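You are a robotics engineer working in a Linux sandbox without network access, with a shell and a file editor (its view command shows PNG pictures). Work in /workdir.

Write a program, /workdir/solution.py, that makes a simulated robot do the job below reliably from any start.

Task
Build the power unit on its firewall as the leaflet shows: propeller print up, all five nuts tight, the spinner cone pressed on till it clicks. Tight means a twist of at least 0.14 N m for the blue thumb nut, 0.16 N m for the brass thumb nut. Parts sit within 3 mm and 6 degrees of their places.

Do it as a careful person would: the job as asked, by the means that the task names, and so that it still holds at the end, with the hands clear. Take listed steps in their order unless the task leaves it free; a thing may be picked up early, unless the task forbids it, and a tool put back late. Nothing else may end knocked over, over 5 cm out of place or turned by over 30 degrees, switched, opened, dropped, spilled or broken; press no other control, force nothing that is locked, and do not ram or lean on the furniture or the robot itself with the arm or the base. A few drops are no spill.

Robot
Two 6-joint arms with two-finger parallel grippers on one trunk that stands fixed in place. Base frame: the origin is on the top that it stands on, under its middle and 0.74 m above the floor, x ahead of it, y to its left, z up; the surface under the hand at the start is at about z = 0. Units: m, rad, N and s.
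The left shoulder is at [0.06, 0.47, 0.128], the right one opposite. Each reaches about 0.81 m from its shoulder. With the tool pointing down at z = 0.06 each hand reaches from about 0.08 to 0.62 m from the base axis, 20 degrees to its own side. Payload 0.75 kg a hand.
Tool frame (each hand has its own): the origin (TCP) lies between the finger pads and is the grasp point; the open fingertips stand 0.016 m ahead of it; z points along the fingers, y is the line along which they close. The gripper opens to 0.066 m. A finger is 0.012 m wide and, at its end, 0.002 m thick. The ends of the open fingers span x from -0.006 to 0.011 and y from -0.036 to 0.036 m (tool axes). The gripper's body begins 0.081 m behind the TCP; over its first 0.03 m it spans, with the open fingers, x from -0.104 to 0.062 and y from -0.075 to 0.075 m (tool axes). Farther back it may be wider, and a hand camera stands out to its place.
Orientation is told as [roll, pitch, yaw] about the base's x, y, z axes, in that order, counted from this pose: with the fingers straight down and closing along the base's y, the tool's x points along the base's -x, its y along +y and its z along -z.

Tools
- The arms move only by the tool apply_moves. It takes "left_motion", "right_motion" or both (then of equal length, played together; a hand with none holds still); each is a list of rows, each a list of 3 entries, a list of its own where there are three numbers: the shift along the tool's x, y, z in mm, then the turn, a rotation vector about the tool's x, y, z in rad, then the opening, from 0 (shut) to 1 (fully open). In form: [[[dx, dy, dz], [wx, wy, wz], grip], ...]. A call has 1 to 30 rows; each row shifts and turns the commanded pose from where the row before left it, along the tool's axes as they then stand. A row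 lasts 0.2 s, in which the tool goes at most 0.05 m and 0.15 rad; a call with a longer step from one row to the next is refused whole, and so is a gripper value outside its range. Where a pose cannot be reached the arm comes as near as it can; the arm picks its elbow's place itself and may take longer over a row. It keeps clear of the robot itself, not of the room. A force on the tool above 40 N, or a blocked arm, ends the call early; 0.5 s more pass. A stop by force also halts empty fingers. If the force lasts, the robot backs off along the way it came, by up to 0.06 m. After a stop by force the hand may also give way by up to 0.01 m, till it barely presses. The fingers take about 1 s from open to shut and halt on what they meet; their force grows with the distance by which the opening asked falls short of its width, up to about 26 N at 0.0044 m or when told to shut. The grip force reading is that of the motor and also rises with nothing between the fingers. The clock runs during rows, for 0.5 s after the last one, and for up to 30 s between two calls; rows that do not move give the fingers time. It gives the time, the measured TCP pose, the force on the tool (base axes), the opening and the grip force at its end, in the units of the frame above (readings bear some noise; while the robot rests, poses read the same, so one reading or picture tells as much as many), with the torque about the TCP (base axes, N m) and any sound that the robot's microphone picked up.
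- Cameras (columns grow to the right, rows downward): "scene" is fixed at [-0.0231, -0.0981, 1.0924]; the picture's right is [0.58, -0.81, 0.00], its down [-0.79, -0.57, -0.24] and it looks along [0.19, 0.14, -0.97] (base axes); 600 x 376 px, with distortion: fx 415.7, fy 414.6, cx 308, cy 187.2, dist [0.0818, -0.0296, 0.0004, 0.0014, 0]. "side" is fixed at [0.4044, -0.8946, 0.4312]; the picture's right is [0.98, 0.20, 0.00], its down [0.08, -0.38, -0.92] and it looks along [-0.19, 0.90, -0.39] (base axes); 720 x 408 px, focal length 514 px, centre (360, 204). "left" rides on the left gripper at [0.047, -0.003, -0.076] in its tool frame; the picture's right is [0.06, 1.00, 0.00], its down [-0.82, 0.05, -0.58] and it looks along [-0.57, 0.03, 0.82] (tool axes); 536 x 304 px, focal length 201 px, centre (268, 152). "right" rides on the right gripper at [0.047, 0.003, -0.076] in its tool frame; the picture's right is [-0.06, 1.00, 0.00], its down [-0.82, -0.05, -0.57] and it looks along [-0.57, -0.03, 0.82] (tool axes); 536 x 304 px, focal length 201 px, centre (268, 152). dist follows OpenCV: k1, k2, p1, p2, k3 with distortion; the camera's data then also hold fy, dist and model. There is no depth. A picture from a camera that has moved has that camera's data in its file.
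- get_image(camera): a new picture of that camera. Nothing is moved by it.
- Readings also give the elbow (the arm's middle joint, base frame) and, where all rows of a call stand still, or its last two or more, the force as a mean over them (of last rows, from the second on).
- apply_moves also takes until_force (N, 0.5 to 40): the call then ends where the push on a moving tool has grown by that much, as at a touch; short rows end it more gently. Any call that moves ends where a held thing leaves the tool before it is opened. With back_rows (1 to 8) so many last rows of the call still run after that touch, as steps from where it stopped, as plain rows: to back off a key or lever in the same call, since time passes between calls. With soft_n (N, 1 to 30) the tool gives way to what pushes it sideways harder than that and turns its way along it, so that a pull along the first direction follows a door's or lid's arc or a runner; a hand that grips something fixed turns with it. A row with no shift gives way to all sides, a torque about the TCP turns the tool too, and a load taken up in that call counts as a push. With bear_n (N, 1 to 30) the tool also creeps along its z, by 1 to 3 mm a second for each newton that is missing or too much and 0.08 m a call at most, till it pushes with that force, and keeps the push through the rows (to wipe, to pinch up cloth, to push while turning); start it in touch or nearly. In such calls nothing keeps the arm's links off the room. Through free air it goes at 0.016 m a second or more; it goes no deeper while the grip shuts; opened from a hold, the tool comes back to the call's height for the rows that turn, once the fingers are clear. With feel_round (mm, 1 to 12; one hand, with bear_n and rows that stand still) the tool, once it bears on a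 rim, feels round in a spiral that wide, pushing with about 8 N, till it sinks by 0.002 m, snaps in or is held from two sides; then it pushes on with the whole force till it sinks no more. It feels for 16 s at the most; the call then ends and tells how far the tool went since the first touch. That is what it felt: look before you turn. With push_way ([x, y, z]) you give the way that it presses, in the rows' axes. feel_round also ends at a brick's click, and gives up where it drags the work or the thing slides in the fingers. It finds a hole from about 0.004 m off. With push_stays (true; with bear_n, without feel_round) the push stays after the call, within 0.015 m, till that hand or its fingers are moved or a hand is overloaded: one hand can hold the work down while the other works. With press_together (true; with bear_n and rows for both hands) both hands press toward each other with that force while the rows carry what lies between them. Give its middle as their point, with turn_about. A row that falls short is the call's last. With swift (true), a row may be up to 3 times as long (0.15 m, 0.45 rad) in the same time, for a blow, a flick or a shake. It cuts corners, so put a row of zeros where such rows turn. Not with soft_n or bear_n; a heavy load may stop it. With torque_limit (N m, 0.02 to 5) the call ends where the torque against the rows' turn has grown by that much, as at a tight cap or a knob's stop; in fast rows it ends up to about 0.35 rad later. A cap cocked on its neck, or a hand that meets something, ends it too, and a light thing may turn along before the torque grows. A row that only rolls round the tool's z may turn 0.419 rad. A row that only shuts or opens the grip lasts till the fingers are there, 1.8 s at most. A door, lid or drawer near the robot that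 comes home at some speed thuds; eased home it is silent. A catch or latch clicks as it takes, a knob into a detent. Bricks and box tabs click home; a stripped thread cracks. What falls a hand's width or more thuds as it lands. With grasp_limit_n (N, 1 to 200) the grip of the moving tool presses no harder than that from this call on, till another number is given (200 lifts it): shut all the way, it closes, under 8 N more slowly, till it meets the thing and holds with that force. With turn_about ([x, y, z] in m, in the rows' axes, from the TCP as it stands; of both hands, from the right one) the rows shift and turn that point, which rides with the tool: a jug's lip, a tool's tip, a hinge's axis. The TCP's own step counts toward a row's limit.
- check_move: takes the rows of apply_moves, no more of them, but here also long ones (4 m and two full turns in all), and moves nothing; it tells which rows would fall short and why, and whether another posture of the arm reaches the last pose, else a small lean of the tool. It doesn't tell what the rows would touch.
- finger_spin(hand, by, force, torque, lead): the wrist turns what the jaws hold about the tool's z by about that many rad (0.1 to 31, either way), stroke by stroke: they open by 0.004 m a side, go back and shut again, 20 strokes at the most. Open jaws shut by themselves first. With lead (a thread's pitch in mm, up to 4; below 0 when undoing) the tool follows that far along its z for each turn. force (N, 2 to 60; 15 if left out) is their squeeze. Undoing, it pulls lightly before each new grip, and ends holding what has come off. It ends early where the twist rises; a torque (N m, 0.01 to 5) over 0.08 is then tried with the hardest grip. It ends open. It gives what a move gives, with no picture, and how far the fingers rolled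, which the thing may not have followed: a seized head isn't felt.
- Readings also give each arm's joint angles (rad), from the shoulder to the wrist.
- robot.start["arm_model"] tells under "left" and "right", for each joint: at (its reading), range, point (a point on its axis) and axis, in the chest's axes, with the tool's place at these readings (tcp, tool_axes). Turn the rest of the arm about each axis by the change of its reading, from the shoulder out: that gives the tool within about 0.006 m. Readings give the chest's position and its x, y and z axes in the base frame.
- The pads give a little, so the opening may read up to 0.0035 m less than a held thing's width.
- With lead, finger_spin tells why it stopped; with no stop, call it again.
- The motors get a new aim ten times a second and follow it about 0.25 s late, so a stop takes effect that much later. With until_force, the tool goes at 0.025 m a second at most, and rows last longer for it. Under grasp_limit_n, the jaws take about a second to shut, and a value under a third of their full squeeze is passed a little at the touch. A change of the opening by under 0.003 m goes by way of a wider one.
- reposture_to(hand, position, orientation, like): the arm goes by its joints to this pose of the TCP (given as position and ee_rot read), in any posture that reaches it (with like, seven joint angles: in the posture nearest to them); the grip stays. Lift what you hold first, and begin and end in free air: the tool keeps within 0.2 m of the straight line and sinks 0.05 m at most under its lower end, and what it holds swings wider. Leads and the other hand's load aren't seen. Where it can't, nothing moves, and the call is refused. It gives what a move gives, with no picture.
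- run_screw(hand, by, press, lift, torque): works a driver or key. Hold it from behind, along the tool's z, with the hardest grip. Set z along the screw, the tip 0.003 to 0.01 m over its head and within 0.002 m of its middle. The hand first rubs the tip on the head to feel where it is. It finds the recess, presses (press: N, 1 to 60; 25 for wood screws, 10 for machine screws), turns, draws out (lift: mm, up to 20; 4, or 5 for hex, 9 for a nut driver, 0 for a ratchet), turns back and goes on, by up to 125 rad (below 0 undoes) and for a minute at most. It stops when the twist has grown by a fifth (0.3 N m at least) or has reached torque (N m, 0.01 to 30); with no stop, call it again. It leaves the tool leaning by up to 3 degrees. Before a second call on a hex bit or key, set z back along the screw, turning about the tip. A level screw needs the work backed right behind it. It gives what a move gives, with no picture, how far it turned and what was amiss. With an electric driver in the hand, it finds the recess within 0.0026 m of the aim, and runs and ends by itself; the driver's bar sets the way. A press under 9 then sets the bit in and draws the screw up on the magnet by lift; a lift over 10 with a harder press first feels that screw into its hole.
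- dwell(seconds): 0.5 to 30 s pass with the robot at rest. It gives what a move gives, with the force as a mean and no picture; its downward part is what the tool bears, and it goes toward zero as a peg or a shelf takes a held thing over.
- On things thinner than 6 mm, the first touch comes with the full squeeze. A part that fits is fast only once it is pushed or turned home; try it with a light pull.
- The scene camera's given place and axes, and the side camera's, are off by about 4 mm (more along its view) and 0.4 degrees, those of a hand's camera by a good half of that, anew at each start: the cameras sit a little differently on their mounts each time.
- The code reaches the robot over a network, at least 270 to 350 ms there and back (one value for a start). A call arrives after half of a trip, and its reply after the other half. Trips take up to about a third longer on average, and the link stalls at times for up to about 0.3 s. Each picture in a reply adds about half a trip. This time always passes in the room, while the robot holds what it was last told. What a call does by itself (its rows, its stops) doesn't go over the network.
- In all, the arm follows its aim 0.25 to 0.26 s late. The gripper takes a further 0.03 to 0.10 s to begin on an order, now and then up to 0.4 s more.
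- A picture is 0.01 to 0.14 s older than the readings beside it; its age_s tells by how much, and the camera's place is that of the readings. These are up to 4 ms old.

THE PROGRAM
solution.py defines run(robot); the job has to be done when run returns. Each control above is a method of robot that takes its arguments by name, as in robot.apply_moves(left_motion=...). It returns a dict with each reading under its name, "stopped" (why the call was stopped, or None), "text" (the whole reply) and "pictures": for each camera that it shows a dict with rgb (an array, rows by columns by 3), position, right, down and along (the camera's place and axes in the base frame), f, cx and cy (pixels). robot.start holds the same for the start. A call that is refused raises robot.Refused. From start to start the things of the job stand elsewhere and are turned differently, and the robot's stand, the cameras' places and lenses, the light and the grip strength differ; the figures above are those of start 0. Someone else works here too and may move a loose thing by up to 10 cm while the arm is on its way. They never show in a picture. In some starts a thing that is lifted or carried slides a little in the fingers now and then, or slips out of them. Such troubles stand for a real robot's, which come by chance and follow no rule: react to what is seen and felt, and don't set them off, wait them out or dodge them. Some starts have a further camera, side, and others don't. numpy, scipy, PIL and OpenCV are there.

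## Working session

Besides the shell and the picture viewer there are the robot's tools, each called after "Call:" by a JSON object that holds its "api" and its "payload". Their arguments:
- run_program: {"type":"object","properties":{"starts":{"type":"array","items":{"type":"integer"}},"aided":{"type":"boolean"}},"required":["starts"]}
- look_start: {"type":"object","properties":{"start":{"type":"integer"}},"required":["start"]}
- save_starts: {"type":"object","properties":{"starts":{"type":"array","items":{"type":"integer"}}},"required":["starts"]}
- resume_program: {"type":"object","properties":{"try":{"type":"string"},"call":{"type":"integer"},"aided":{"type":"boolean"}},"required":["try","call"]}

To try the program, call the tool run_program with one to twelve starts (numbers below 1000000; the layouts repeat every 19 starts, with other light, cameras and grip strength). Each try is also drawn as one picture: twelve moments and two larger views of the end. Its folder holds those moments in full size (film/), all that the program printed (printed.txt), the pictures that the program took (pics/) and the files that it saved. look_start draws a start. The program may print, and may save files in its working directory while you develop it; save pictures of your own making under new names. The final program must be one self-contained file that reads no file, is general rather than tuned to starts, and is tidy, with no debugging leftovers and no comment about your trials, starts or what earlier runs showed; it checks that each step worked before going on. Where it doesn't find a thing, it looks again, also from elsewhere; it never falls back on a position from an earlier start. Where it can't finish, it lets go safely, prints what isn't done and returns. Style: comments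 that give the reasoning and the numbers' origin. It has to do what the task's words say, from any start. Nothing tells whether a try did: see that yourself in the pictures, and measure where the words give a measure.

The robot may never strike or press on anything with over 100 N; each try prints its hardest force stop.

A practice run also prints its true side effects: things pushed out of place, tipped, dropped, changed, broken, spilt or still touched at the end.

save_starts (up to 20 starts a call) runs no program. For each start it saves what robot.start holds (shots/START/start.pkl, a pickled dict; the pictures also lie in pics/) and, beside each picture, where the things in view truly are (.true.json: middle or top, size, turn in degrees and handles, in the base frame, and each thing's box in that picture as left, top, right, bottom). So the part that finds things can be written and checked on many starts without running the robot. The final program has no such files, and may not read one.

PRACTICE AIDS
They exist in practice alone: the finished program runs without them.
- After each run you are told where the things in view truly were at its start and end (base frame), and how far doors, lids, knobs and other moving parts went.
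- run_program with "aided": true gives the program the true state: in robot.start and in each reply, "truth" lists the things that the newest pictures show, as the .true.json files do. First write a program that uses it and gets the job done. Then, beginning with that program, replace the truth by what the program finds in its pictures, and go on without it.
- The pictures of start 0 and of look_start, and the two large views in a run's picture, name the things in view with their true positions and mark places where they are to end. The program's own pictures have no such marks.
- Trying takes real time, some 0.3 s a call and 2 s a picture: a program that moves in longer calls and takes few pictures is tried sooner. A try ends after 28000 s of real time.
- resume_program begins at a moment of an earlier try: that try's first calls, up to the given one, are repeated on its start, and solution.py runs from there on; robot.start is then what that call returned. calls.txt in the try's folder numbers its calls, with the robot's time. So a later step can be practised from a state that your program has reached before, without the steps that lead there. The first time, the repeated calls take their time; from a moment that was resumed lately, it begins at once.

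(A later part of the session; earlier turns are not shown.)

Call:
{"api": "run_program", "payload": {"starts": [76,77,80,81,82,85,86,88,89,90,91,92], "aided": true}}

```text
start 76: the program ran to its end; ended at 1773 s after 903 calls; force stops 0; side effects: none; picture: runs/015_start76/film.png
truly, at the start (base frame, m): motor spacer middle [0.246, 0.132, 0.025], turned 102.0 degrees; motor spacer middle [0.29, 0.3, 0.025], turned 58.0 degrees; motor spacer middle [0.3, 0.368, 0.025], turned -179.0 degrees; motor spacer middle [0.17, 0.372, 0.025], turned 148.0 degrees; electric motor middle [0.345, 0.21, 0.051], turned -168.0 degrees; spinner backplate middle [0.217, -0.16, 0.024], turned -90.0 degrees; wooden propeller middle [0.397, -0.27, 0.028], turned -84.0 degrees; propeller washer middle [0.217, -0.245, 0.024], turned -90.0 degrees; blue thumb nut middle [0.13, 0.196, 0.01], turned 91.0 degrees; blue thumb nut middle [0.201, 0.338, 0.018], turned -13.0 degrees; blue thumb nut middle [0.436, 0.349, 0.018], turned 168.0 degrees; blue thumb nut middle [0.427, 0.242, 0.018], turned -144.0 degrees; brass thumb nut middle [0.191, -0.38, 0.018], turned 14.0 degrees; spinner cone middle [0.017, -0.271, 0.019], turned 56.0 degrees; firewall stand middle [0.327, -0.01, 0.044], turned -90.0 degrees; power unit project board middle [0.307, -0.01, 0.014], turned -90.0 degrees
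truly, at the end (base frame, m): motor spacer middle [0.293, -0.048, 0.046], turned 100.0 degrees; motor spacer middle [0.367, -0.045, 0.046], turned -74.0 degrees; motor spacer middle [0.365, 0.028, 0.046], turned 132.0 degrees; motor spacer middle [0.291, 0.026, 0.046], turned 160.0 degrees; electric motor middle [0.329, -0.01, 0.098], turned -178.0 degrees; spinner backplate middle [0.328, -0.01, 0.105], turned -92.0 degrees; wooden propeller middle [0.329, -0.01, 0.112], turned -91.0 degrees; propeller washer middle [0.328, -0.01, 0.119], turned -63.0 degrees; blue thumb nut middle [0.367, -0.045, 0.069], turned 40.0 degrees; blue thumb nut middle [0.291, 0.026, 0.069], turned -74.0 degrees; blue thumb nut middle [0.365, 0.028, 0.069], turned 43.0 degrees; blue thumb nut middle [0.293, -0.048, 0.069], turned 165.0 degrees; brass thumb nut middle [0.329, -0.01, 0.127], turned -25.0 degrees; spinner cone middle [0.328, -0.01, 0.135], turned 90.0 degrees; white signal plug middle [0.337, -0.792, 0.005], turned -90.0 degrees; white signal lead middle [0.231, -0.82, 0.002]
a blue nut is stiff but not down; trying again ; a blue nut is stiff but not down; trying again ; The power unit is built. ; | t 1773

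start 77: the program ran to its end; ended at 824 s after 402 calls; force stops 0; side effects: none; picture: runs/015_start77/film.png
truly, at the start (base frame, m): motor spacer middle [0.167, 0.084, 0.013], turned -137.0 degrees; motor spacer middle [0.195, 0.402, 0.025], turned 95.0 degrees; motor spacer middle [0.519, 0.35, 0.025], turned -106.0 degrees; motor spacer middle [0.395, -0.143, 0.025], turned 50.0 degrees; electric motor middle [0.462, 0.259, 0.051], turned 163.0 degrees; spinner backplate middle [0.267, -0.11, 0.024], turned -90.0 degrees; wooden propeller middle [0.447, -0.22, 0.028], turned -84.0 degrees; propeller washer middle [0.267, -0.195, 0.024], turned -90.0 degrees; blue thumb nut middle [0.309, 0.296, 0.018], turned -145.0 degrees; blue thumb nut middle [0.491, 0.422, 0.018], turned 153.0 degrees; blue thumb nut middle [0.257, 0.21, 0.018], turned 113.0 degrees; blue thumb nut middle [0.248, 0.296, 0.018], turned -20.0 degrees; brass thumb nut middle [0.383, -0.399, 0.018], turned -74.0 degrees; spinner cone middle [0.167, -0.218, 0.028], turned -2.0 degrees; firewall stand middle [0.377, 0.04, 0.044], turned -90.0 degrees; power unit project board middle [0.357, 0.04, 0.014], turned -90.0 degrees
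truly, at the end (base frame, m): motor spacer middle [0.34, 0.006, 0.047], turned -116.0 degrees; motor spacer middle [0.338, 0.08, 0.047], turned 48.0 degrees; motor spacer middle [0.412, 0.083, 0.047], turned -166.0 degrees; motor spacer middle [0.414, 0.009, 0.046], turned 64.0 degrees; electric motor middle [0.375, 0.044, 0.098], turned -178.0 degrees; spinner backplate middle [0.267, -0.11, 0.024], turned -90.0 degrees; wooden propeller middle [0.447, -0.22, 0.028], turned -84.0 degrees; propeller washer middle [0.267, -0.195, 0.024], turned -90.0 degrees; blue thumb nut middle [0.34, 0.006, 0.074], turned -141.0 degrees; blue thumb nut middle [0.338, 0.08, 0.074], turned 102.0 degrees; blue thumb nut middle [0.414, 0.009, 0.069], turned 149.0 degrees; blue thumb nut middle [0.411, 0.083, 0.074], turned -41.0 degrees; brass thumb nut middle [0.383, -0.399, 0.018], turned -74.0 degrees; spinner cone middle [0.167, -0.218, 0.028], turned -2.0 degrees; white signal plug middle [0.387, -0.742, 0.005], turned -90.0 degrees; white signal lead middle [0.281, -0.77, 0.002]
the fingers don't hold the blue nut; trying again ; Stopped: a blue nut could not be tightened. ; Not done: blue nut, backplate, propeller, washer, brass nut, cone. ; | t 824

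start 80: the program ran to its end; ended at 651 s after 292 calls; force stops 0; side effects: none; picture: runs/015_start80/film.png
truly, at the start (base frame, m): motor spacer middle [0.335, 0.271, 0.025], turned -128.0 degrees; motor spacer middle [0.265, 0.312, 0.025], turned -88.0 degrees; motor spacer middle [0.439, 0.342, 0.025], turned -146.0 degrees; motor spacer middle [0.184, 0.015, 0.025], turned -98.0 degrees; electric motor middle [0.341, 0.16, 0.051], turned -44.0 degrees; spinner backplate middle [0.217, -0.16, 0.024], turned -90.0 degrees; wooden propeller middle [0.397, -0.27, 0.028], turned -84.0 degrees; propeller washer middle [0.217, -0.245, 0.024], turned -90.0 degrees; blue thumb nut middle [0.133, 0.334, 0.009], turned -15.0 degrees; blue thumb nut middle [0.459, 0.379, 0.018], turned -179.0 degrees; blue thumb nut middle [0.486, 0.443, 0.006], turned -56.0 degrees; blue thumb nut middle [0.357, 0.321, 0.018], turned 16.0 degrees; brass thumb nut middle [0.213, -0.4, 0.018], turned 12.0 degrees; spinner cone middle [0.324, -0.427, 0.04], turned -158.0 degrees; firewall stand middle [0.327, -0.01, 0.044], turned -90.0 degrees; power unit project board middle [0.307, -0.01, 0.014], turned -90.0 degrees
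truly, at the end (base frame, m): motor spacer middle [0.364, -0.047, 0.047], turned -113.0 degrees; motor spacer middle [0.29, 0.026, 0.047], turned -133.0 degrees; motor spacer middle [0.364, 0.027, 0.047], turned 175.0 degrees; motor spacer middle [0.29, -0.047, 0.047], turned -116.0 degrees; electric motor middle [0.328, -0.011, 0.098], turned -90.0 degrees; spinner backplate middle [0.217, -0.16, 0.024], turned -90.0 degrees; wooden propeller middle [0.397, -0.27, 0.028], turned -84.0 degrees; propeller washer middle [0.217, -0.245, 0.024], turned -90.0 degrees; blue thumb nut middle [0.133, 0.334, 0.009], turned -15.0 degrees; blue thumb nut middle [0.486, 0.443, 0.006], turned -56.0 degrees; blue thumb nut middle [0.357, 0.321, 0.018], turned 16.0 degrees; brass thumb nut middle [0.213, -0.4, 0.018], turned 12.0 degrees; spinner cone middle [0.324, -0.427, 0.04], turned -158.0 degrees
left arm: out of reach; trying again ; Stopped: the blue nut could not be put on. ; Not done: blue nut, backplate, propeller, washer, brass nut, cone. ; | t 651

start 81: the program ran to its end; ended at 1629 s after 845 calls; force stops 0; side effects: none; picture: runs/015_start81/film.png
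truly, at the start (base frame, m): motor spacer middle [0.433, 0.403, 0.007], turned 180.0 degrees; motor spacer middle [0.257, -0.104, 0.025], turned -163.0 degrees; motor spacer middle [0.178, -0.119, 0.006], turned 90.0 degrees; motor spacer middle [0.201, 0.054, 0.025], turned -71.0 degrees; electric motor middle [0.382, 0.151, 0.051], turned 133.0 degrees; spinner backplate middle [0.267, -0.21, 0.024], turned -90.0 degrees; wooden propeller middle [0.447, -0.32, 0.028], turned -84.0 degrees; propeller washer middle [0.267, -0.295, 0.024], turned -90.0 degrees; blue thumb nut middle [0.195, 0.146, 0.018], turned -119.0 degrees; blue thumb nut middle [0.26, -0.069, 0.018], turned -141.0 degrees; blue thumb nut middle [0.511, 0.274, 0.018], turned -19.0 degrees; blue thumb nut middle [0.303, 0.051, 0.018], turned -108.0 degrees; brass thumb nut middle [0.322, -0.39, 0.018], turned -31.0 degrees; spinner cone middle [0.045, -0.302, 0.019], turned -35.0 degrees; firewall stand middle [0.377, -0.06, 0.044], turned -90.0 degrees; power unit project board middle [0.357, -0.06, 0.014], turned -90.0 degrees
truly, at the end (base frame, m): motor spacer middle [0.414, -0.096, 0.046], turned -175.0 degrees; motor spacer middle [0.339, -0.098, 0.046], turned 132.0 degrees; motor spacer middle [0.339, -0.023, 0.046], turned -85.0 degrees; electric motor middle [0.376, -0.06, 0.098], turned -179.0 degrees; spinner backplate middle [0.377, -0.059, 0.105], turned -90.0 degrees; wooden propeller middle [0.377, -0.06, 0.112], turned -90.0 degrees; propeller washer middle [0.377, -0.06, 0.119], turned -53.0 degrees; blue thumb nut middle [0.339, -0.023, 0.069], turned -148.0 degrees; blue thumb nut middle [0.339, -0.097, 0.069], turned -173.0 degrees; blue thumb nut middle [0.413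, -0.023, 0.069], turned -91.0 degrees; blue thumb nut middle [0.413, -0.097, 0.069], turned 178.0 degrees; brass thumb nut middle [0.376, -0.06, 0.127], turned -7.0 degrees; spinner cone middle [0.376, -0.059, 0.136], turned 89.0 degrees; firewall stand middle [0.376, -0.06, 0.044], turned -90.0 degrees; power unit project board middle [0.357, -0.06, 0.014], turned -90.0 degrees
the fingers don't hold the blue nut; trying again ; right arm: stopped in row 3 (right hand): the held thing left the tool; the commanded pose ; The power unit is built. ; | t 1629

start 82: the program ran to its end; ended at 968 s after 463 calls; force stops 0; side effects: none; picture: runs/015_start82/film.png
truly, at the start (base frame, m): motor spacer middle [0.187, 0.283, 0.025], turned 142.0 degrees; motor spacer middle [0.279, 0.137, 0.025], turned 81.0 degrees; motor spacer middle [0.378, 0.443, 0.013], turned -123.0 degrees; motor spacer middle [0.157, 0.19, 0.025], turned 18.0 degrees; electric motor middle [0.114, 0.047, 0.047], turned -71.0 degrees; spinner backplate middle [0.217, -0.16, 0.024], turned -90.0 degrees; wooden propeller middle [0.397, -0.27, 0.028], turned -84.0 degrees; propeller washer middle [0.217, -0.245, 0.024], turned -90.0 degrees; blue thumb nut middle [0.277, 0.3, 0.018], turned 17.0 degrees; blue thumb nut middle [0.414, 0.297, 0.018], turned 82.0 degrees; blue thumb nut middle [0.432, 0.365, 0.018], turned -131.0 degrees; blue thumb nut middle [0.413, 0.439, 0.009], turned -151.0 degrees; brass thumb nut middle [0.168, -0.36, 0.018], turned 124.0 degrees; spinner cone middle [0.147, -0.221, 0.04], turned 1.0 degrees; firewall stand middle [0.327, -0.01, 0.044], turned -90.0 degrees; power unit project board middle [0.307, -0.01, 0.014], turned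 -90.0 degrees
truly, at the end (base frame, m): motor spacer middle [0.373, 0.036, 0.047], turned 136.0 degrees; motor spacer middle [0.295, -0.035, 0.046], turned 82.0 degrees; motor spacer middle [0.299, 0.039, 0.046], turned -96.0 degrees; motor spacer middle [0.37, -0.038, 0.046], turned -105.0 degrees; electric motor middle [0.334, 0.001, 0.098], turned -3.0 degrees; spinner backplate middle [0.217, -0.16, 0.024], turned -90.0 degrees; wooden propeller middle [0.397, -0.27, 0.028], turned -84.0 degrees; propeller washer middle [0.217, -0.245, 0.024], turned -90.0 degrees; blue thumb nut middle [0.369, -0.037, 0.074], turned -141.0 degrees; blue thumb nut middle [0.295, -0.034, 0.069], turned -3.0 degrees; blue thumb nut middle [0.372, 0.036, 0.074], turned 174.0 degrees; blue thumb nut middle [0.299, 0.039, 0.074], turned -115.0 degrees; brass thumb nut middle [0.168, -0.36, 0.018], turned 124.0 degrees; spinner cone middle [0.147, -0.221, 0.04], turned 1.0 degrees; white signal plug middle [0.337, -0.792, 0.005], turned -90.0 degrees
the fingers don't hold the blue nut; trying again ; Stopped: a blue nut could not be tightened. ; Not done: blue nut, backplate, propeller, washer, brass nut, cone. ; | t 968

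start 85: the program ran to its end; ended at 1023 s after 516 calls; force stops 0; side effects: none; picture: runs/015_start85/film.png
truly, at the start (base frame, m): motor spacer middle [0.518, 0.306, 0.025], turned -76.0 degrees; motor spacer middle [0.256, -0.007, 0.025], turned -64.0 degrees; motor spacer middle [0.441, 0.176, 0.025], turned -109.0 degrees; motor spacer middle [0.335, -0.178, 0.025], turned -143.0 degrees; electric motor middle [0.162, 0.053, 0.047], turned 124.0 degrees; spinner backplate middle [0.267, -0.21, 0.024], turned -90.0 degrees; wooden propeller middle [0.447, -0.32, 0.028], turned -84.0 degrees; propeller washer middle [0.267, -0.295, 0.024], turned -90.0 degrees; blue thumb nut middle [0.329, 0.348, 0.018], turned 142.0 degrees; blue thumb nut middle [0.511, 0.249, 0.018], turned 168.0 degrees; blue thumb nut middle [0.416, 0.329, 0.018], turned 50.0 degrees; blue thumb nut middle [0.381, 0.27, 0.018], turned 119.0 degrees; brass thumb nut middle [0.25, -0.055, 0.018], turned 80.0 degrees; spinner cone middle [0.265, -0.502, 0.035], turned -11.0 degrees; firewall stand middle [0.377, -0.06, 0.044], turned -90.0 degrees; power unit project board middle [0.357, -0.06, 0.014], turned -90.0 degrees
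truly, at the end (base frame, m): motor spacer middle [0.415, -0.021, 0.047], turned -122.0 degrees; motor spacer middle [0.417, -0.095, 0.046], turned -79.0 degrees; motor spacer middle [0.341, -0.023, 0.047], turned -133.0 degrees; motor spacer middle [0.342, -0.096, 0.046], turned -133.0 degrees; electric motor middle [0.378, -0.06, 0.098], turned -179.0 degrees; spinner backplate middle [0.267, -0.21, 0.024], turned -90.0 degrees; wooden propeller middle [0.447, -0.32, 0.028], turned -84.0 degrees; propeller washer middle [0.267, -0.295, 0.024], turned -90.0 degrees; blue thumb nut middle [0.415, -0.021, 0.074], turned -2.0 degrees; blue thumb nut middle [0.342, -0.097, 0.069], turned 114.0 degrees; blue thumb nut middle [0.341, -0.023, 0.074], turned 2.0 degrees; blue thumb nut middle [0.416, -0.095, 0.069], turned -1.0 degrees; brass thumb nut middle [0.25, -0.055, 0.018], turned 80.0 degrees; spinner cone middle [0.265, -0.502, 0.035], turned -11.0 degrees; firewall stand middle [0.378, -0.059, 0.044], turned -89.0 degrees; power unit project board middle [0.357, -0.06, 0.014], turned -90.0 degrees
solution.py:1973: RuntimeWarning: invalid value encountered in arccos
  lean=lambda M: np.arccos(-M[2,2])/DEG
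a blue nut is stiff but not down; trying again ; Stopped: a blue nut could not be tightened. ; Not done: blue nut, backplate, propeller, washer, brass nut, cone. ; | t 1023

start 86: the program ran to its end; ended at 1520 s after 754 calls; force stops 0; side effects: none; picture: runs/015_start86/film.png
truly, at the start (base frame, m): motor spacer middle [0.353, 0.41, 0.025], turned -95.0 degrees; motor spacer middle [0.18, 0.276, 0.025], turned -64.0 degrees; motor spacer middle [0.455, 0.256, 0.025], turned 88.0 degrees; motor spacer middle [0.201, 0.385, 0.025], turned -32.0 degrees; electric motor middle [0.35, 0.313, 0.051], turned -83.0 degrees; spinner backplate middle [0.217, -0.11, 0.024], turned -90.0 degrees; wooden propeller middle [0.397, -0.22, 0.028], turned -84.0 degrees; propeller washer middle [0.217, -0.195, 0.024], turned -90.0 degrees; blue thumb nut middle [0.399, 0.478, 0.018], turned -41.0 degrees; blue thumb nut middle [0.143, 0.253, 0.018], turned -77.0 degrees; blue thumb nut middle [0.286, 0.211, 0.018], turned 37.0 degrees; blue thumb nut middle [0.485, 0.405, 0.01], turned -92.0 degrees; brass thumb nut middle [0.382, -0.461, 0.006], turned 138.0 degrees; spinner cone middle [0.001, -0.142, 0.019], turned -62.0 degrees; firewall stand middle [0.327, 0.04, 0.044], turned -90.0 degrees; power unit project board middle [0.307, 0.04, 0.014], turned -90.0 degrees
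truly, at the end (base frame, m): motor spacer middle [0.364, 0.078, 0.046], turned -144.0 degrees; motor spacer middle [0.289, 0.003, 0.046], turned -74.0 degrees; motor spacer middle [0.364, 0.003, 0.046], turned 78.0 degrees; motor spacer middle [0.29, 0.077, 0.046], turned -88.0 degrees; electric motor middle [0.326, 0.04, 0.098], turned -91.0 degrees; spinner backplate middle [0.326, 0.039, 0.105], turned -105.0 degrees; wooden propeller middle [0.327, 0.04, 0.112], turned -91.0 degrees; propeller washer middle [0.326, 0.039, 0.119], turned -74.0 degrees; blue thumb nut middle [0.29, 0.077, 0.069], turned -141.0 degrees; blue thumb nut middle [0.289, 0.003, 0.069], turned -141.0 degrees; blue thumb nut middle [0.363, 0.003, 0.069], turned -1.0 degrees; blue thumb nut middle [0.364, 0.077, 0.069], turned -86.0 degrees; brass thumb nut middle [0.326, 0.04, 0.127], turned 60.0 degrees; spinner cone middle [0.326, 0.039, 0.135], turned -90.0 degrees; white signal plug middle [0.337, -0.742, 0.005], turned -90.0 degrees; white signal lead middle [0.231, -0.77, 0.002]
The power unit is built. ; | t 1520

start 88: the program ran to its end; ended at 1924 s after 934 calls; force stops 0; side effects: none; picture: runs/015_start88/film.png
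truly, at the start (base frame, m): motor spacer middle [0.204, 0.116, 0.025], turned 115.0 degrees; motor spacer middle [0.261, 0.001, 0.025], turned -177.0 degrees; motor spacer middle [0.475, 0.006, 0.025], turned 108.0 degrees; motor spacer middle [0.218, -0.244, 0.025], turned -102.0 degrees; electric motor middle [0.463, 0.141, 0.051], turned 144.0 degrees; spinner backplate middle [0.267, -0.21, 0.024], turned -90.0 degrees; wooden propeller middle [0.447, -0.32, 0.028], turned -84.0 degrees; propeller washer middle [0.267, -0.295, 0.024], turned -90.0 degrees; blue thumb nut middle [0.239, 0.335, 0.018], turned 54.0 degrees; blue thumb nut middle [0.167, 0.267, 0.006], turned -157.0 degrees; blue thumb nut middle [0.551, 0.348, 0.006], turned 20.0 degrees; blue thumb nut middle [0.487, 0.273, 0.018], turned 16.0 degrees; brass thumb nut middle [0.356, -0.303, 0.018], turned -141.0 degrees; spinner cone middle [0.271, -0.487, 0.04], turned -86.0 degrees; firewall stand middle [0.377, -0.06, 0.044], turned -90.0 degrees; power unit project board middle [0.357, -0.06, 0.014], turned -90.0 degrees
truly, at the end (base frame, m): motor spacer middle [0.414, -0.023, 0.046], turned 84.0 degrees; motor spacer middle [0.414, -0.097, 0.046], turned 157.0 degrees; motor spacer middle [0.34, -0.024, 0.046], turned 96.0 degrees; motor spacer middle [0.339, -0.097, 0.046], turned -119.0 degrees; electric motor middle [0.377, -0.061, 0.098], turned 90.0 degrees; spinner backplate middle [0.377, -0.06, 0.105], turned -89.0 degrees; wooden propeller middle [0.377, -0.06, 0.112], turned -91.0 degrees; propeller washer middle [0.376, -0.061, 0.119], turned -63.0 degrees; blue thumb nut middle [0.414, -0.023, 0.069], turned 167.0 degrees; blue thumb nut middle [0.34, -0.023, 0.069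], turned -89.0 degrees; blue thumb nut middle [0.414, -0.097, 0.069], turned -107.0 degrees; blue thumb nut middle [0.34, -0.097, 0.069], turned -49.0 degrees; brass thumb nut middle [0.377, -0.061, 0.127], turned -133.0 degrees; spinner cone middle [0.155, -0.049, 0.028], turned 83.0 degrees; firewall stand middle [0.377, -0.06, 0.044], turned -90.0 degrees; power unit project board middle [0.357, -0.06, 0.014], turned -90.0 degrees
solution.py:1973: RuntimeWarning: invalid value encountered in arccos
  lean=lambda M: np.arccos(-M[2,2])/DEG
the fingers don't hold the cone; trying again ; Stopped: the cone could not be put on. ; Not done: cone. ; | t 1924

start 89: the program ran to its end; ended at 1194 s after 587 calls; force stops 0; side effects: none; picture: runs/015_start89/film.png
truly, at the start (base frame, m): motor spacer middle [0.211, 0.231, 0.025], turned 46.0 degrees; motor spacer middle [0.405, 0.318, 0.025], turned -166.0 degrees; motor spacer middle [0.52, 0.326, 0.025], turned -96.0 degrees; motor spacer middle [0.377, -0.059, 0.025], turned 95.0 degrees; electric motor middle [0.271, 0.498, 0.051], turned 37.0 degrees; spinner backplate middle [0.267, -0.06, 0.024], turned -90.0 degrees; wooden propeller middle [0.447, -0.17, 0.028], turned -84.0 degrees; propeller washer middle [0.267, -0.145, 0.024], turned -90.0 degrees; blue thumb nut middle [0.183, 0.189, 0.009], turned -86.0 degrees; blue thumb nut middle [0.485, 0.223, 0.018], turned -153.0 degrees; blue thumb nut middle [0.417, 0.404, 0.018], turned -4.0 degrees; blue thumb nut middle [0.532, 0.414, 0.009], turned -168.0 degrees; brass thumb nut middle [0.362, -0.167, 0.018], turned 129.0 degrees; spinner cone middle [0.067, -0.068, 0.019], turned -4.0 degrees; firewall stand middle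 [0.377, 0.09, 0.044], turned -90.0 degrees; power unit project board middle [0.357, 0.09, 0.014], turned -90.0 degrees
truly, at the end (base frame, m): motor spacer middle [0.343, 0.051, 0.046], turned 43.0 degrees; motor spacer middle [0.342, 0.125, 0.046], turned 166.0 degrees; motor spacer middle [0.415, 0.127, 0.046], turned 12.0 degrees; motor spacer middle [0.417, 0.053, 0.046], turned 91.0 degrees; electric motor middle [0.378, 0.089, 0.098], turned 1.0 degrees; spinner backplate middle [0.267, -0.06, 0.024], turned -90.0 degrees; wooden propeller middle [0.447, -0.17, 0.028], turned -84.0 degrees; propeller washer middle [0.267, -0.145, 0.024], turned -90.0 degrees; blue thumb nut middle [0.343, 0.052, 0.069], turned 7.0 degrees; blue thumb nut middle [0.417, 0.053, 0.069], turned -156.0 degrees; blue thumb nut middle [0.341, 0.126, 0.074], turned -49.0 degrees; blue thumb nut middle [0.415, 0.127, 0.074], turned 22.0 degrees; brass thumb nut middle [0.362, -0.167, 0.018], turned 129.0 degrees; spinner cone middle [0.067, -0.068, 0.019], turned -4.0 degrees; white signal plug middle [0.387, -0.692, 0.005], turned -90.0 degrees; white signal lead middle [0.28, -0.72, 0.002]
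the fingers don't hold the blue nut; trying again ; Stopped: a blue nut could not be tightened. ; Not done: blue nut, backplate, propeller, washer, brass nut, cone. ; | t 1194

start 90: the program ran to its end; ended at 1527 s after 788 calls; force stops 0; side effects: none; picture: runs/015_start90/film.png
truly, at the start (base frame, m): motor spacer middle [0.216, 0.139, 0.025], turned 109.0 degrees; motor spacer middle [0.29, 0.386, 0.025], turned -148.0 degrees; motor spacer middle [0.196, -0.067, 0.025], turned 180.0 degrees; motor spacer middle [0.306, 0.174, 0.025], turned 36.0 degrees; electric motor middle [0.231, 0.031, 0.051], turned -16.0 degrees; spinner backplate middle [0.267, -0.16, 0.024], turned -90.0 degrees; wooden propeller middle [0.447, -0.27, 0.028], turned -84.0 degrees; propeller washer middle [0.267, -0.245, 0.024], turned -90.0 degrees; blue thumb nut middle [0.209, 0.2, 0.018], turned 158.0 degrees; blue thumb nut middle [0.347, 0.233, 0.018], turned -8.0 degrees; blue thumb nut middle [0.473, 0.399, 0.018], turned -26.0 degrees; blue thumb nut middle [0.396, 0.18, 0.018], turned 177.0 degrees; brass thumb nut middle [0.357, -0.217, 0.018], turned 35.0 degrees; spinner cone middle [0.276, -0.445, 0.04], turned -60.0 degrees; firewall stand middle [0.377, -0.01, 0.044], turned -90.0 degrees; power unit project board middle [0.357, -0.01, 0.014], turned -90.0 degrees
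truly, at the end (base frame, m): motor spacer middle [0.413, -0.046, 0.046], turned 81.0 degrees; motor spacer middle [0.34, 0.028, 0.046], turned -177.0 degrees; motor spacer middle [0.339, -0.046, 0.046], turned 164.0 degrees; motor spacer middle [0.414, 0.028, 0.046], turned 47.0 degrees; electric motor middle [0.376, -0.009, 0.098], turned 0.0 degrees; spinner backplate middle [0.377, -0.009, 0.105], turned -90.0 degrees; wooden propeller middle [0.377, -0.009, 0.112], turned -90.0 degrees; propeller washer middle [0.376, -0.009, 0.119], turned -68.0 degrees; blue thumb nut middle [0.414, -0.046, 0.069], turned -130.0 degrees; blue thumb nut middle [0.413, 0.028, 0.069], turned 151.0 degrees; blue thumb nut middle [0.339, 0.028, 0.069], turned -118.0 degrees; blue thumb nut middle [0.34, -0.046, 0.069], turned 134.0 degrees; brass thumb nut middle [0.376, -0.009, 0.127], turned 13.0 degrees; spinner cone middle [0.276, -0.445, 0.04], turned -60.0 degrees; firewall stand middle [0.377, -0.009, 0.044], turned -90.0 degrees; power unit project board middle [0.357, -0.01, 0.014], turned -90.0 degrees
Stopped: a brass nut could not be tightened. ; Stopped: right arm: stopped in row 4 (right hand): the held thing left the tool; the comma ; Not done: brass nut, cone. ; | t 1526

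start 91: the program ran to its end; ended at 1492 s after 722 calls; force stops 0; side effects: none; picture: runs/015_start91/film.png
truly, at the start (base frame, m): motor spacer middle [0.173, 0.214, 0.006], turned 90.0 degrees; motor spacer middle [0.184, 0.353, 0.013], turned -46.0 degrees; motor spacer middle [0.244, 0.382, 0.025], turned -101.0 degrees; motor spacer middle [0.52, 0.124, 0.025], turned -152.0 degrees; electric motor middle [0.479, 0.238, 0.051], turned 7.0 degrees; spinner backplate middle [0.267, -0.06, 0.024], turned -90.0 degrees; wooden propeller middle [0.447, -0.17, 0.028], turned -84.0 degrees; propeller washer middle [0.267, -0.145, 0.024], turned -90.0 degrees; blue thumb nut middle [0.231, 0.419, 0.018], turned 156.0 degrees; blue thumb nut middle [0.307, 0.281, 0.018], turned 94.0 degrees; blue thumb nut middle [0.472, 0.104, 0.018], turned 96.0 degrees; blue thumb nut middle [0.406, 0.371, 0.018], turned -43.0 degrees; brass thumb nut middle [0.352, -0.044, 0.018], turned -176.0 degrees; spinner cone middle [0.362, -0.156, 0.04], turned 168.0 degrees; firewall stand middle [0.377, 0.09, 0.044], turned -90.0 degrees; power unit project board middle [0.357, 0.09, 0.014], turned -90.0 degrees
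truly, at the end (base frame, m): motor spacer middle [0.34, 0.053, 0.046], turned -58.0 degrees; motor spacer middle [0.413, 0.127, 0.046], turned -26.0 degrees; motor spacer middle [0.34, 0.127, 0.046], turned -131.0 degrees; motor spacer middle [0.414, 0.054, 0.046], turned -178.0 degrees; electric motor middle [0.376, 0.09, 0.098], turned 0.0 degrees; spinner backplate middle [0.377, 0.09, 0.105], turned -80.0 degrees; wooden propeller middle [0.377, 0.09, 0.112], turned -89.0 degrees; propeller washer middle [0.227, 0.09, 0.014], turned -136.0 degrees; blue thumb nut middle [0.34, 0.127, 0.069], turned 27.0 degrees; blue thumb nut middle [0.34, 0.053, 0.069], turned 58.0 degrees; blue thumb nut middle [0.414, 0.053, 0.069], turned -13.0 degrees; blue thumb nut middle [0.414, 0.127, 0.069], turned -119.0 degrees; brass thumb nut middle [0.352, -0.044, 0.018], turned -176.0 degrees; spinner cone middle [0.362, -0.156, 0.04], turned 168.0 degrees; white signal plug middle [0.387, -0.692, 0.005], turned -90.0 degrees; white signal lead middle [0.281, -0.72, 0.002]
no hand can take the washer where it lies; trying again ; Stopped: the washer could not be put on. ; Not done: washer, brass nut, cone. ; | t 1492

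start 92: the program ran to its end; ended at 1640 s after 828 calls; force stops 0; side effects: none; picture: runs/015_start92/film.png
truly, at the start (base frame, m): motor spacer middle [0.12, 0.104, 0.013], turned -90.0 degrees; motor spacer middle [0.311, 0.427, 0.025], turned -114.0 degrees; motor spacer middle [0.132, -0.032, 0.013], turned 9.0 degrees; motor spacer middle [0.131, -0.212, 0.013], turned -128.0 degrees; electric motor middle [0.463, 0.272, 0.051], turned 170.0 degrees; spinner backplate middle [0.217, -0.16, 0.024], turned -90.0 degrees; wooden propeller middle [0.397, -0.27, 0.028], turned -84.0 degrees; propeller washer middle [0.217, -0.245, 0.024], turned -90.0 degrees; blue thumb nut middle [0.483, 0.393, 0.006], turned -177.0 degrees; blue thumb nut middle [0.175, 0.255, 0.018], turned 84.0 degrees; blue thumb nut middle [0.255, 0.268, 0.018], turned -107.0 degrees; blue thumb nut middle [0.196, 0.186, 0.018], turned -130.0 degrees; brass thumb nut middle [0.322, -0.215, 0.018], turned 140.0 degrees; spinner cone middle [0.382, -0.571, 0.019], turned 104.0 degrees; firewall stand middle [0.327, -0.01, 0.044], turned -90.0 degrees; power unit project board middle [0.307, -0.01, 0.014], turned -90.0 degrees
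truly, at the end (base frame, m): motor spacer middle [0.364, 0.026, 0.046], turned -63.0 degrees; motor spacer middle [0.291, 0.027, 0.046], turned -166.0 degrees; motor spacer middle [0.365, -0.047, 0.046], turned -62.0 degrees; motor spacer middle [0.291, -0.047, 0.046], turned -50.0 degrees; electric motor middle [0.327, -0.011, 0.098], turned 180.0 degrees; spinner backplate middle [0.327, -0.01, 0.105], turned -94.0 degrees; wooden propeller middle [0.327, -0.011, 0.112], turned -91.0 degrees; propeller washer middle [0.327, -0.011, 0.119], turned -70.0 degrees; blue thumb nut middle [0.29, 0.027, 0.069], turned 91.0 degrees; blue thumb nut middle [0.364, 0.027, 0.069], turned 65.0 degrees; blue thumb nut middle [0.364, -0.047, 0.069], turned -20.0 degrees; blue thumb nut middle [0.29, -0.047, 0.069], turned 159.0 degrees; brass thumb nut middle [0.327, -0.011, 0.127], turned 108.0 degrees; spinner cone middle [0.327, -0.01, 0.135], turned 89.0 degrees; white signal plug middle [0.337, -0.792, 0.005], turned -90.0 degrees; white signal lead middle [0.231, -0.82, 0.002]
left arm: stopped in row 9 (left hand): the held thing left the tool; the commanded pose i ; The power unit is built. ; | t 1640
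```

```bash
cd /workdir && for s in 76 77 80 81 82 85 86 88 89 90 91 92; do echo "== $s"; grep -E "PRINT|>>" runs/015_start$s/out.txt | grep -v "torque grew" | cut -c1-170 | head -24; done
```

```text
== 76
450 927 32    >>  stopped in row 1 (right hand): the held thing left the tool
450 927 32 PRINT right arm: stopped in row 1 (right hand): the held thing left the tool; the commanded pose is now the measured one; trying again
475 965 32    >>  stopped in row 8 (right hand): the held thing left the tool
630 1254 34 PRINT a blue nut is stiff but not down; trying again
654 1289 34 PRINT a blue nut is stiff but not down; trying again
898 1763 47    >>  heard: snap
903 1773 47 PRINT The power unit is built.
== 77
319 666 27 PRINT the fingers don't hold the blue nut; trying again
360 746 28    >>  stopped in row 7 (right hand): the held thing left the tool
364 753 28 PRINT the fingers don't hold the blue nut; trying again
384 789 28 PRINT the fingers don't hold the blue nut; trying again
397 814 28    >>  stopped in row 4 (left hand): the held thing left the tool
401 819 28 PRINT the fingers don't hold the blue nut; trying again
401 819 28 PRINT Stopped: a blue nut could not be tightened.
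402 824 29 PRINT Not done: blue nut, backplate, propeller, washer, brass nut, cone.
== 80
193 393 19    >>  stopped in row 9 (left hand): the held thing left the tool
193 393 19 PRINT left arm: stopped in row 9 (left hand): the held thing left the tool; the commanded pose is now the measured one; trying again
232 484 23    >>  left hand out of reach, approached as far as the arm can: row 4 (row 4: the arm would meet the robot's body; short by 0.004 m and 0.0 rad)
232 484 23 PRINT left arm: out of reach; trying again
242 510 25    >>  left hand out of reach, approached as far as the arm can: row 4 (row 4: the arm would meet the robot's body; short by 0.006 m and 0.0 rad)
242 510 25 PRINT left arm: out of reach; trying again
254 542 26    >>  left hand out of reach, approached as far as the arm can: row 1 (row 1: the arm would meet the robot's body; short by 0.006 m and 0.0 rad)
254 542 26 PRINT left arm: out of reach; trying again
264 570 28    >>  left hand out of reach, approached as far as the arm can: row 2 (row 2: the arm would meet the robot's body; short by 0.006 m and 0.0 rad)
264 570 28 PRINT left arm: out of reach; trying again
274 595 29    >>  left hand out of reach, approached as far as the arm can: row 1 (row 1: the arm would meet the robot's body; short by 0.004 m and 0.0 rad)
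274 595 29 PRINT left arm: out of reach; trying again
281 617 31 PRINT no clear way for the left arm; trying again
291 647 32    >>  left hand out of reach, approached as far as the arm can: row 1 (row 1: the arm would meet the robot's body; short by 0.006 m and 0.0 rad)
291 647 32 PRINT left arm: out of reach; trying again
291 647 32 PRINT Stopped: the blue nut could not be put on.
292 651 32 PRINT Not done: blue nut, backplate, propeller, washer, brass nut, cone.
== 81
95 227 17 PRINT no clear way for the right arm; trying again
514 1030 38    >>  stopped in row 3 (right hand): the held thing left the tool
514 1030 38 PRINT right arm: stopped in row 3 (right hand): the held thing left the tool; the commanded pose is now the measured one; trying again
526 1048 38 PRINT the fingers don't hold the blue nut; trying again
537 1069 39 PRINT the fingers don't hold the blue nut; trying again
616 1208 40    >>  stopped in row 3 (right hand): the held thing left the tool
616 1208 40 PRINT right arm: stopped in row 3 (right hand): the held thing left the tool; the commanded pose is now the measured one; trying again
840 1620 48    >>  heard: snap
841 1621 48    >>  heard: pop
845 1629 48 PRINT The power unit is built.
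== 82
125 273 15 PRINT the spacer has been moved; trying again
411 871 35    >>  stopped in row 7 (right hand): the held thing left the tool
424 891 35    >>  stopped in row 6 (right hand): the held thing left the tool
428 897 35 PRINT the fingers don't hold the blue nut; trying again
440 919 35 PRINT the fingers don't hold the blue nut; trying again
451 940 36 PRINT the fingers don't hold the blue nut; trying again
462 961 36 PRINT the fingers don't hold the blue nut; trying again
462 961 36 PRINT Stopped: a blue nut could not be tightened.
463 968 36 PRINT Not done: blue nut, backplate, propeller, washer, brass nut, cone.
== 85
451 921 36 PRINT the fingers don't hold the blue nut; trying again
463 940 36 PRINT the fingers don't hold the blue nut; trying again
492 984 36 PRINT a blue nut is stiff but not down; trying again
515 1018 37 PRINT a blue nut is stiff but not down; trying again
515 1018 37 PRINT Stopped: a blue nut could not be tightened.
516 1023 37 PRINT Not done: blue nut, backplate, propeller, washer, brass nut, cone.
== 86
749 1510 44    >>  heard: snap
754 1520 44 PRINT The power unit is built.
== 88
242 533 30 PRINT the blue nut has been moved; trying again
620 1326 49    >>  stopped in row 3 (right hand): the held thing left the tool
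624 1331 49 PRINT the fingers don't hold the blue nut; trying again
699 1472 50    >>  stopped in row 3 (right hand): the held thing left the tool
699 1472 50 PRINT right arm: stopped in row 3 (right hand): the held thing left the tool; the commanded pose is now the measured one; trying again
922 1889 59 PRINT the fingers don't hold the cone; trying again
923 1893 59 PRINT the fingers don't hold the cone; trying again
924 1894 59 PRINT the fingers don't hold the cone; trying again
925 1896 59 PRINT the fingers don't hold the cone; trying again
926 1898 60 PRINT the fingers don't hold the cone; trying again
927 1900 60 PRINT the fingers don't hold the cone; trying again
928 1901 60 PRINT the fingers don't hold the cone; trying again
928 1901 60 PRINT Stopped: the cone could not be put on.
934 1924 60 PRINT Not done: cone.
== 89
361 770 29 PRINT the blue nut has been moved; trying again
466 975 33    >>  stopped in row 14 (left hand): the held thing left the tool
470 981 33 PRINT the fingers don't hold the blue nut; trying again
513 1072 33    >>  stopped in row 6 (left hand): the held thing left the tool
524 1086 33    >>  stopped in row 1 (left hand): the held thing left the tool
524 1086 33 PRINT left arm: stopped in row 1 (left hand): the held thing left the tool; the commanded pose is now the measured one; trying again
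535 1107 34 PRINT the fingers don't hold the blue nut; trying again
582 1184 34    >>  stopped in row 3 (left hand): the held thing left the tool
586 1189 34 PRINT the fingers don't hold the blue nut; trying again
586 1189 34 PRINT Stopped: a blue nut could not be tightened.
587 1194 34 PRINT Not done: blue nut, backplate, propeller, washer, brass nut, cone.
== 90
175 360 18    >>  stopped in row 9 (right hand): the held thing left the tool
175 360 18 PRINT right arm: stopped in row 9 (right hand): the held thing left the tool; the commanded pose is now the measured one; trying again
726 1422 40    >>  stopped in row 1 (right hand): the held thing left the tool
726 1422 40 PRINT right arm: stopped in row 1 (right hand): the held thing left the tool; the commanded pose is now the measured one; trying again
755 1472 41 PRINT the fingers don't hold the brass nut; trying again
771 1500 41 PRINT the fingers don't hold the brass nut; trying again
787 1525 42 PRINT the fingers don't hold the brass nut; trying again
787 1525 42 PRINT Stopped: a brass nut could not be tightened.
788 1526 42    >>  stopped in row 4 (right hand): the held thing left the tool
788 1526 42 PRINT Stopped: right arm: stopped in row 4 (right hand): the held thing left the tool; the commanded pose is now the measured one.
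788 1526 42 PRINT Not done: brass nut, cone.
== 91
420 843 28    >>  stopped in row 3 (left hand): the held thing left the tool
420 843 28 PRINT left arm: stopped in row 3 (left hand): the held thing left the tool; the commanded pose is now the measured one; trying again
685 1354 38 PRINT the washer has turned in the fingers; trying again
697 1381 47 PRINT no hand can take the washer where it lies; trying again
703 1408 54 PRINT no hand can take the washer where it lies; trying again
707 1423 59 PRINT no hand can take the washer where it lies; trying again
711 1438 65 PRINT no hand can take the washer where it lies; trying again
715 1454 72 PRINT no hand can take the washer where it lies; trying again
720 1477 78 PRINT no hand can take the washer where it lies; trying again
720 1477 78 PRINT Stopped: the washer could not be put on.
722 1492 78 PRINT Not done: washer, brass nut, cone.
== 92
216 459 20    >>  stopped in row 9 (left hand): the held thing left the tool
216 459 20 PRINT left arm: stopped in row 9 (left hand): the held thing left the tool; the commanded pose is now the measured one; trying again
823 1630 45    >>  heard: snap
828 1640 45 PRINT The power unit is built.
```

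```bash
cd /workdir && grep -n "SCREW" runs/015_start77/out.txt | head -3; awk '/SCREW/{f=1} f' runs/015_start77/out.txt | cut -c1-170 | head -90
```

```text
185:288 596 26 SCREW blue nut [37.2, -37.2, 68.0]
196:321 669 27 SCREW blue nut [37.2, -37.2, 65.2]
217:366 756 28 SCREW blue nut [37.2, -37.2, 63.0]
288 596 26 SCREW blue nut [37.2, -37.2, 68.0]
292 608 27    look right True [-1.2 -0.9 -0.7] [-0.07  0.01 -0.03]
293 610 27      glide to z 81.0 off [0.3, 0.2, -2.3] F [12.4, 16.8, 2.6]
294 612 27      glide to z 76.0 off [-0.2, 0.9, -1.0] F [12.5, 16.7, 1.9]
295 613 27      glide to z 76.0 off [-0.6, 0.5, -0.9] F [13.4, 16.1, 2.1]
300 624 27      roll 5.60 True at 2.79 tw 0.050 tip [0.2, 1.6, 4.4] F [-3.0, -3.4, -0.4] 0.0181
305 635 27      roll 5.60 True at 2.79 tw 0.057 tip [-0.2, 0.4, 0.2] F [-9.1, -11.2, -5.5] 0.0182
310 647 27      roll 5.60 True at 2.79 tw 0.007 tip [-0.7, -0.8, -3.9] F [7.4, 10.8, 2.6] 0.0183
315 658 27      roll 5.60 True at 2.78 tw 0.066 tip [-0.3, 0.9, 0.8] F [-1.4, -1.4, 0.1] 0.0182
319 666 27 PRINT the fingers don't hold the blue nut; trying again
319 666 27   RECOVER 0.0
321 669 27 SCREW blue nut [37.2, -37.2, 65.2]
326 682 27      glide to z 78.2 off [0.3, -0.2, 1.5] F [7.3, 8.1, -0.1]
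327 684 27      glide to z 73.2 off [-0.1, -0.8, -0.6] F [13.0, 17.0, 1.0]
332 694 27      roll 5.59 True at 2.78 tw 0.007 tip [-0.2, 1.0, 3.0] F [5.8, 6.7, 1.3] 0.0182
337 705 27      roll 5.60 True at 2.79 tw 0.034 tip [-0.3, 0.8, -0.4] F [-9.3, -13.3, -4.4] 0.0182
342 717 27      roll 5.60 True at 2.78 tw 0.099 tip [-0.7, -0.1, -5.3] F [-10.3, -14.2, -6.9] 0.0181
347 725 27    >>  stopped in row 2 (right hand): the torque grew by the amount asked
347 725 27      roll 5.60 False at -2.67 tw -0.191 tip [-1.1, -0.5, -6.0] F [-5.6, -6.8, 0.8] 0.0181
350 729 27      roll 1.78 True at -0.91 tw 0.021 tip [0.4, 1.5, -2.6] F [12.0, 15.3, 0.6] 0.0251
352 732 27      roll 0.06 True at -0.85 tw 0.159 tip [-1.5, 0.6, -0.6] F [-11.1, -16.5, -10.2] 0.0185
353 734 27      roll 0.06 True at -0.79 tw 0.155 tip [-1.5, 0.9, -0.3] F [0.9, 2.7, -0.7] 0.0185
354 736 27      roll 0.06 True at -0.73 tw 0.170 tip [-1.5, 1.0, -0.3] F [-3.5, -5.7, -2.5] 0.0185
355 737 27      roll 0.06 True at -0.66 tw 0.021 tip [-1.3, 1.0, 0.6] F [-12.8, -16.1, -9.7] 0.0183
356 738 27      roll 0.06 True at -0.60 tw 0.086 tip [-1.2, 1.2, 0.8] F [-3.4, -4.4, -2.4] 0.0183
357 740 28      roll 0.06 True at -0.55 tw 0.138 tip [-1.1, 1.2, 0.9] F [-4.1, -6.3, -3.7] 0.0183
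358 742 28      roll 0.06 True at -0.49 tw 0.174 tip [-0.8, 1.6, 1.0] F [10.8, 16.0, 4.0] 0.0182
359 743 28      roll 0.06 True at -0.43 tw 0.164 tip [-1.5, 0.6, 1.1] F [-6.7, -10.4, -9.4] 0.0181
360 746 28    >>  stopped in row 7 (right hand): the held thing left the tool
360 746 28      roll 3.23 False at 2.06 tw 0.026 tip [14.3, -8.0, 1.7] F [2.8, 2.2, 0.3] 0.0
364 753 28 PRINT the fingers don't hold the blue nut; trying again
364 753 28   RECOVER 0.0
366 756 28 SCREW blue nut [37.2, -37.2, 63.0]
371 771 28      glide to z 76.0 off [-1.0, -1.7, 2.8] F [9.6, -14.3, 1.9]
372 772 28      glide to z 71.0 off [-1.8, -1.0, 0.5] F [5.8, -7.5, -0.8]
373 774 28      glide to z 71.0 off [-1.7, -1.0, 0.9] F [5.6, -6.2, -0.9]
374 775 28      glide to z 71.0 off [-1.9, -0.6, -2.2] F [12.8, -17.4, 1.7]
375 776 28      glide to z 71.0 off [-1.8, -0.4, -1.9] F [1.8, -2.1, -2.6]
378 781 28    >>  stopped in row 8 (left hand): the torque grew by the amount asked
380 784 28    >>  stopped in row 3 (left hand): the torque grew by the amount asked
380 784 28      roll 5.00 False at -2.01 tw -0.097 tip [-3.6, -3.8, -0.9] F [-0.1, 0.1, -8.7] 0.016
383 788 28    >>  stopped in row 3 (left hand): the torque grew by the amount asked
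383 788 28      roll 1.14 False at -1.26 tw 0.023 tip [-15.2, -7.4, -6.3] F [8.9, -13.1, 5.2] 0.0241
384 789 28 PRINT the fingers don't hold the blue nut; trying again
384 789 28   RECOVER 0.0
386 793 28 SCREW blue nut [37.2, -37.2, 63.0]
390 803 28      glide to z 76.0 off [0.1, 0.5, 0.9] F [12.9, -17.4, 2.3]
391 804 28      glide to z 71.0 off [0.9, -0.5, 4.1] F [10.5, -12.5, 1.6]
392 806 28      glide to z 71.0 off [0.3, -0.0, 0.9] F [11.2, -15.4, 1.0]
397 814 28    >>  stopped in row 4 (left hand): the held thing left the tool
397 814 28      roll 5.60 False at -2.04 tw 0.003 tip [-4.5, -5.9, 5.6] F [1.6, -2.7, 1.6] 0.0
400 818 28      roll 1.13 True at -0.91 tw 0.000 tip [-0.2, -2.4, 11.7] F [0.2, -1.0, 2.1] 0.0251
401 819 28 PRINT the fingers don't hold the blue nut; trying again
401 819 28 PRINT Stopped: a blue nut could not be tightened.
402 824 29 PRINT Not done: blue nut, backplate, propeller, washer, brass nut, cone.
402 824 29 END
```

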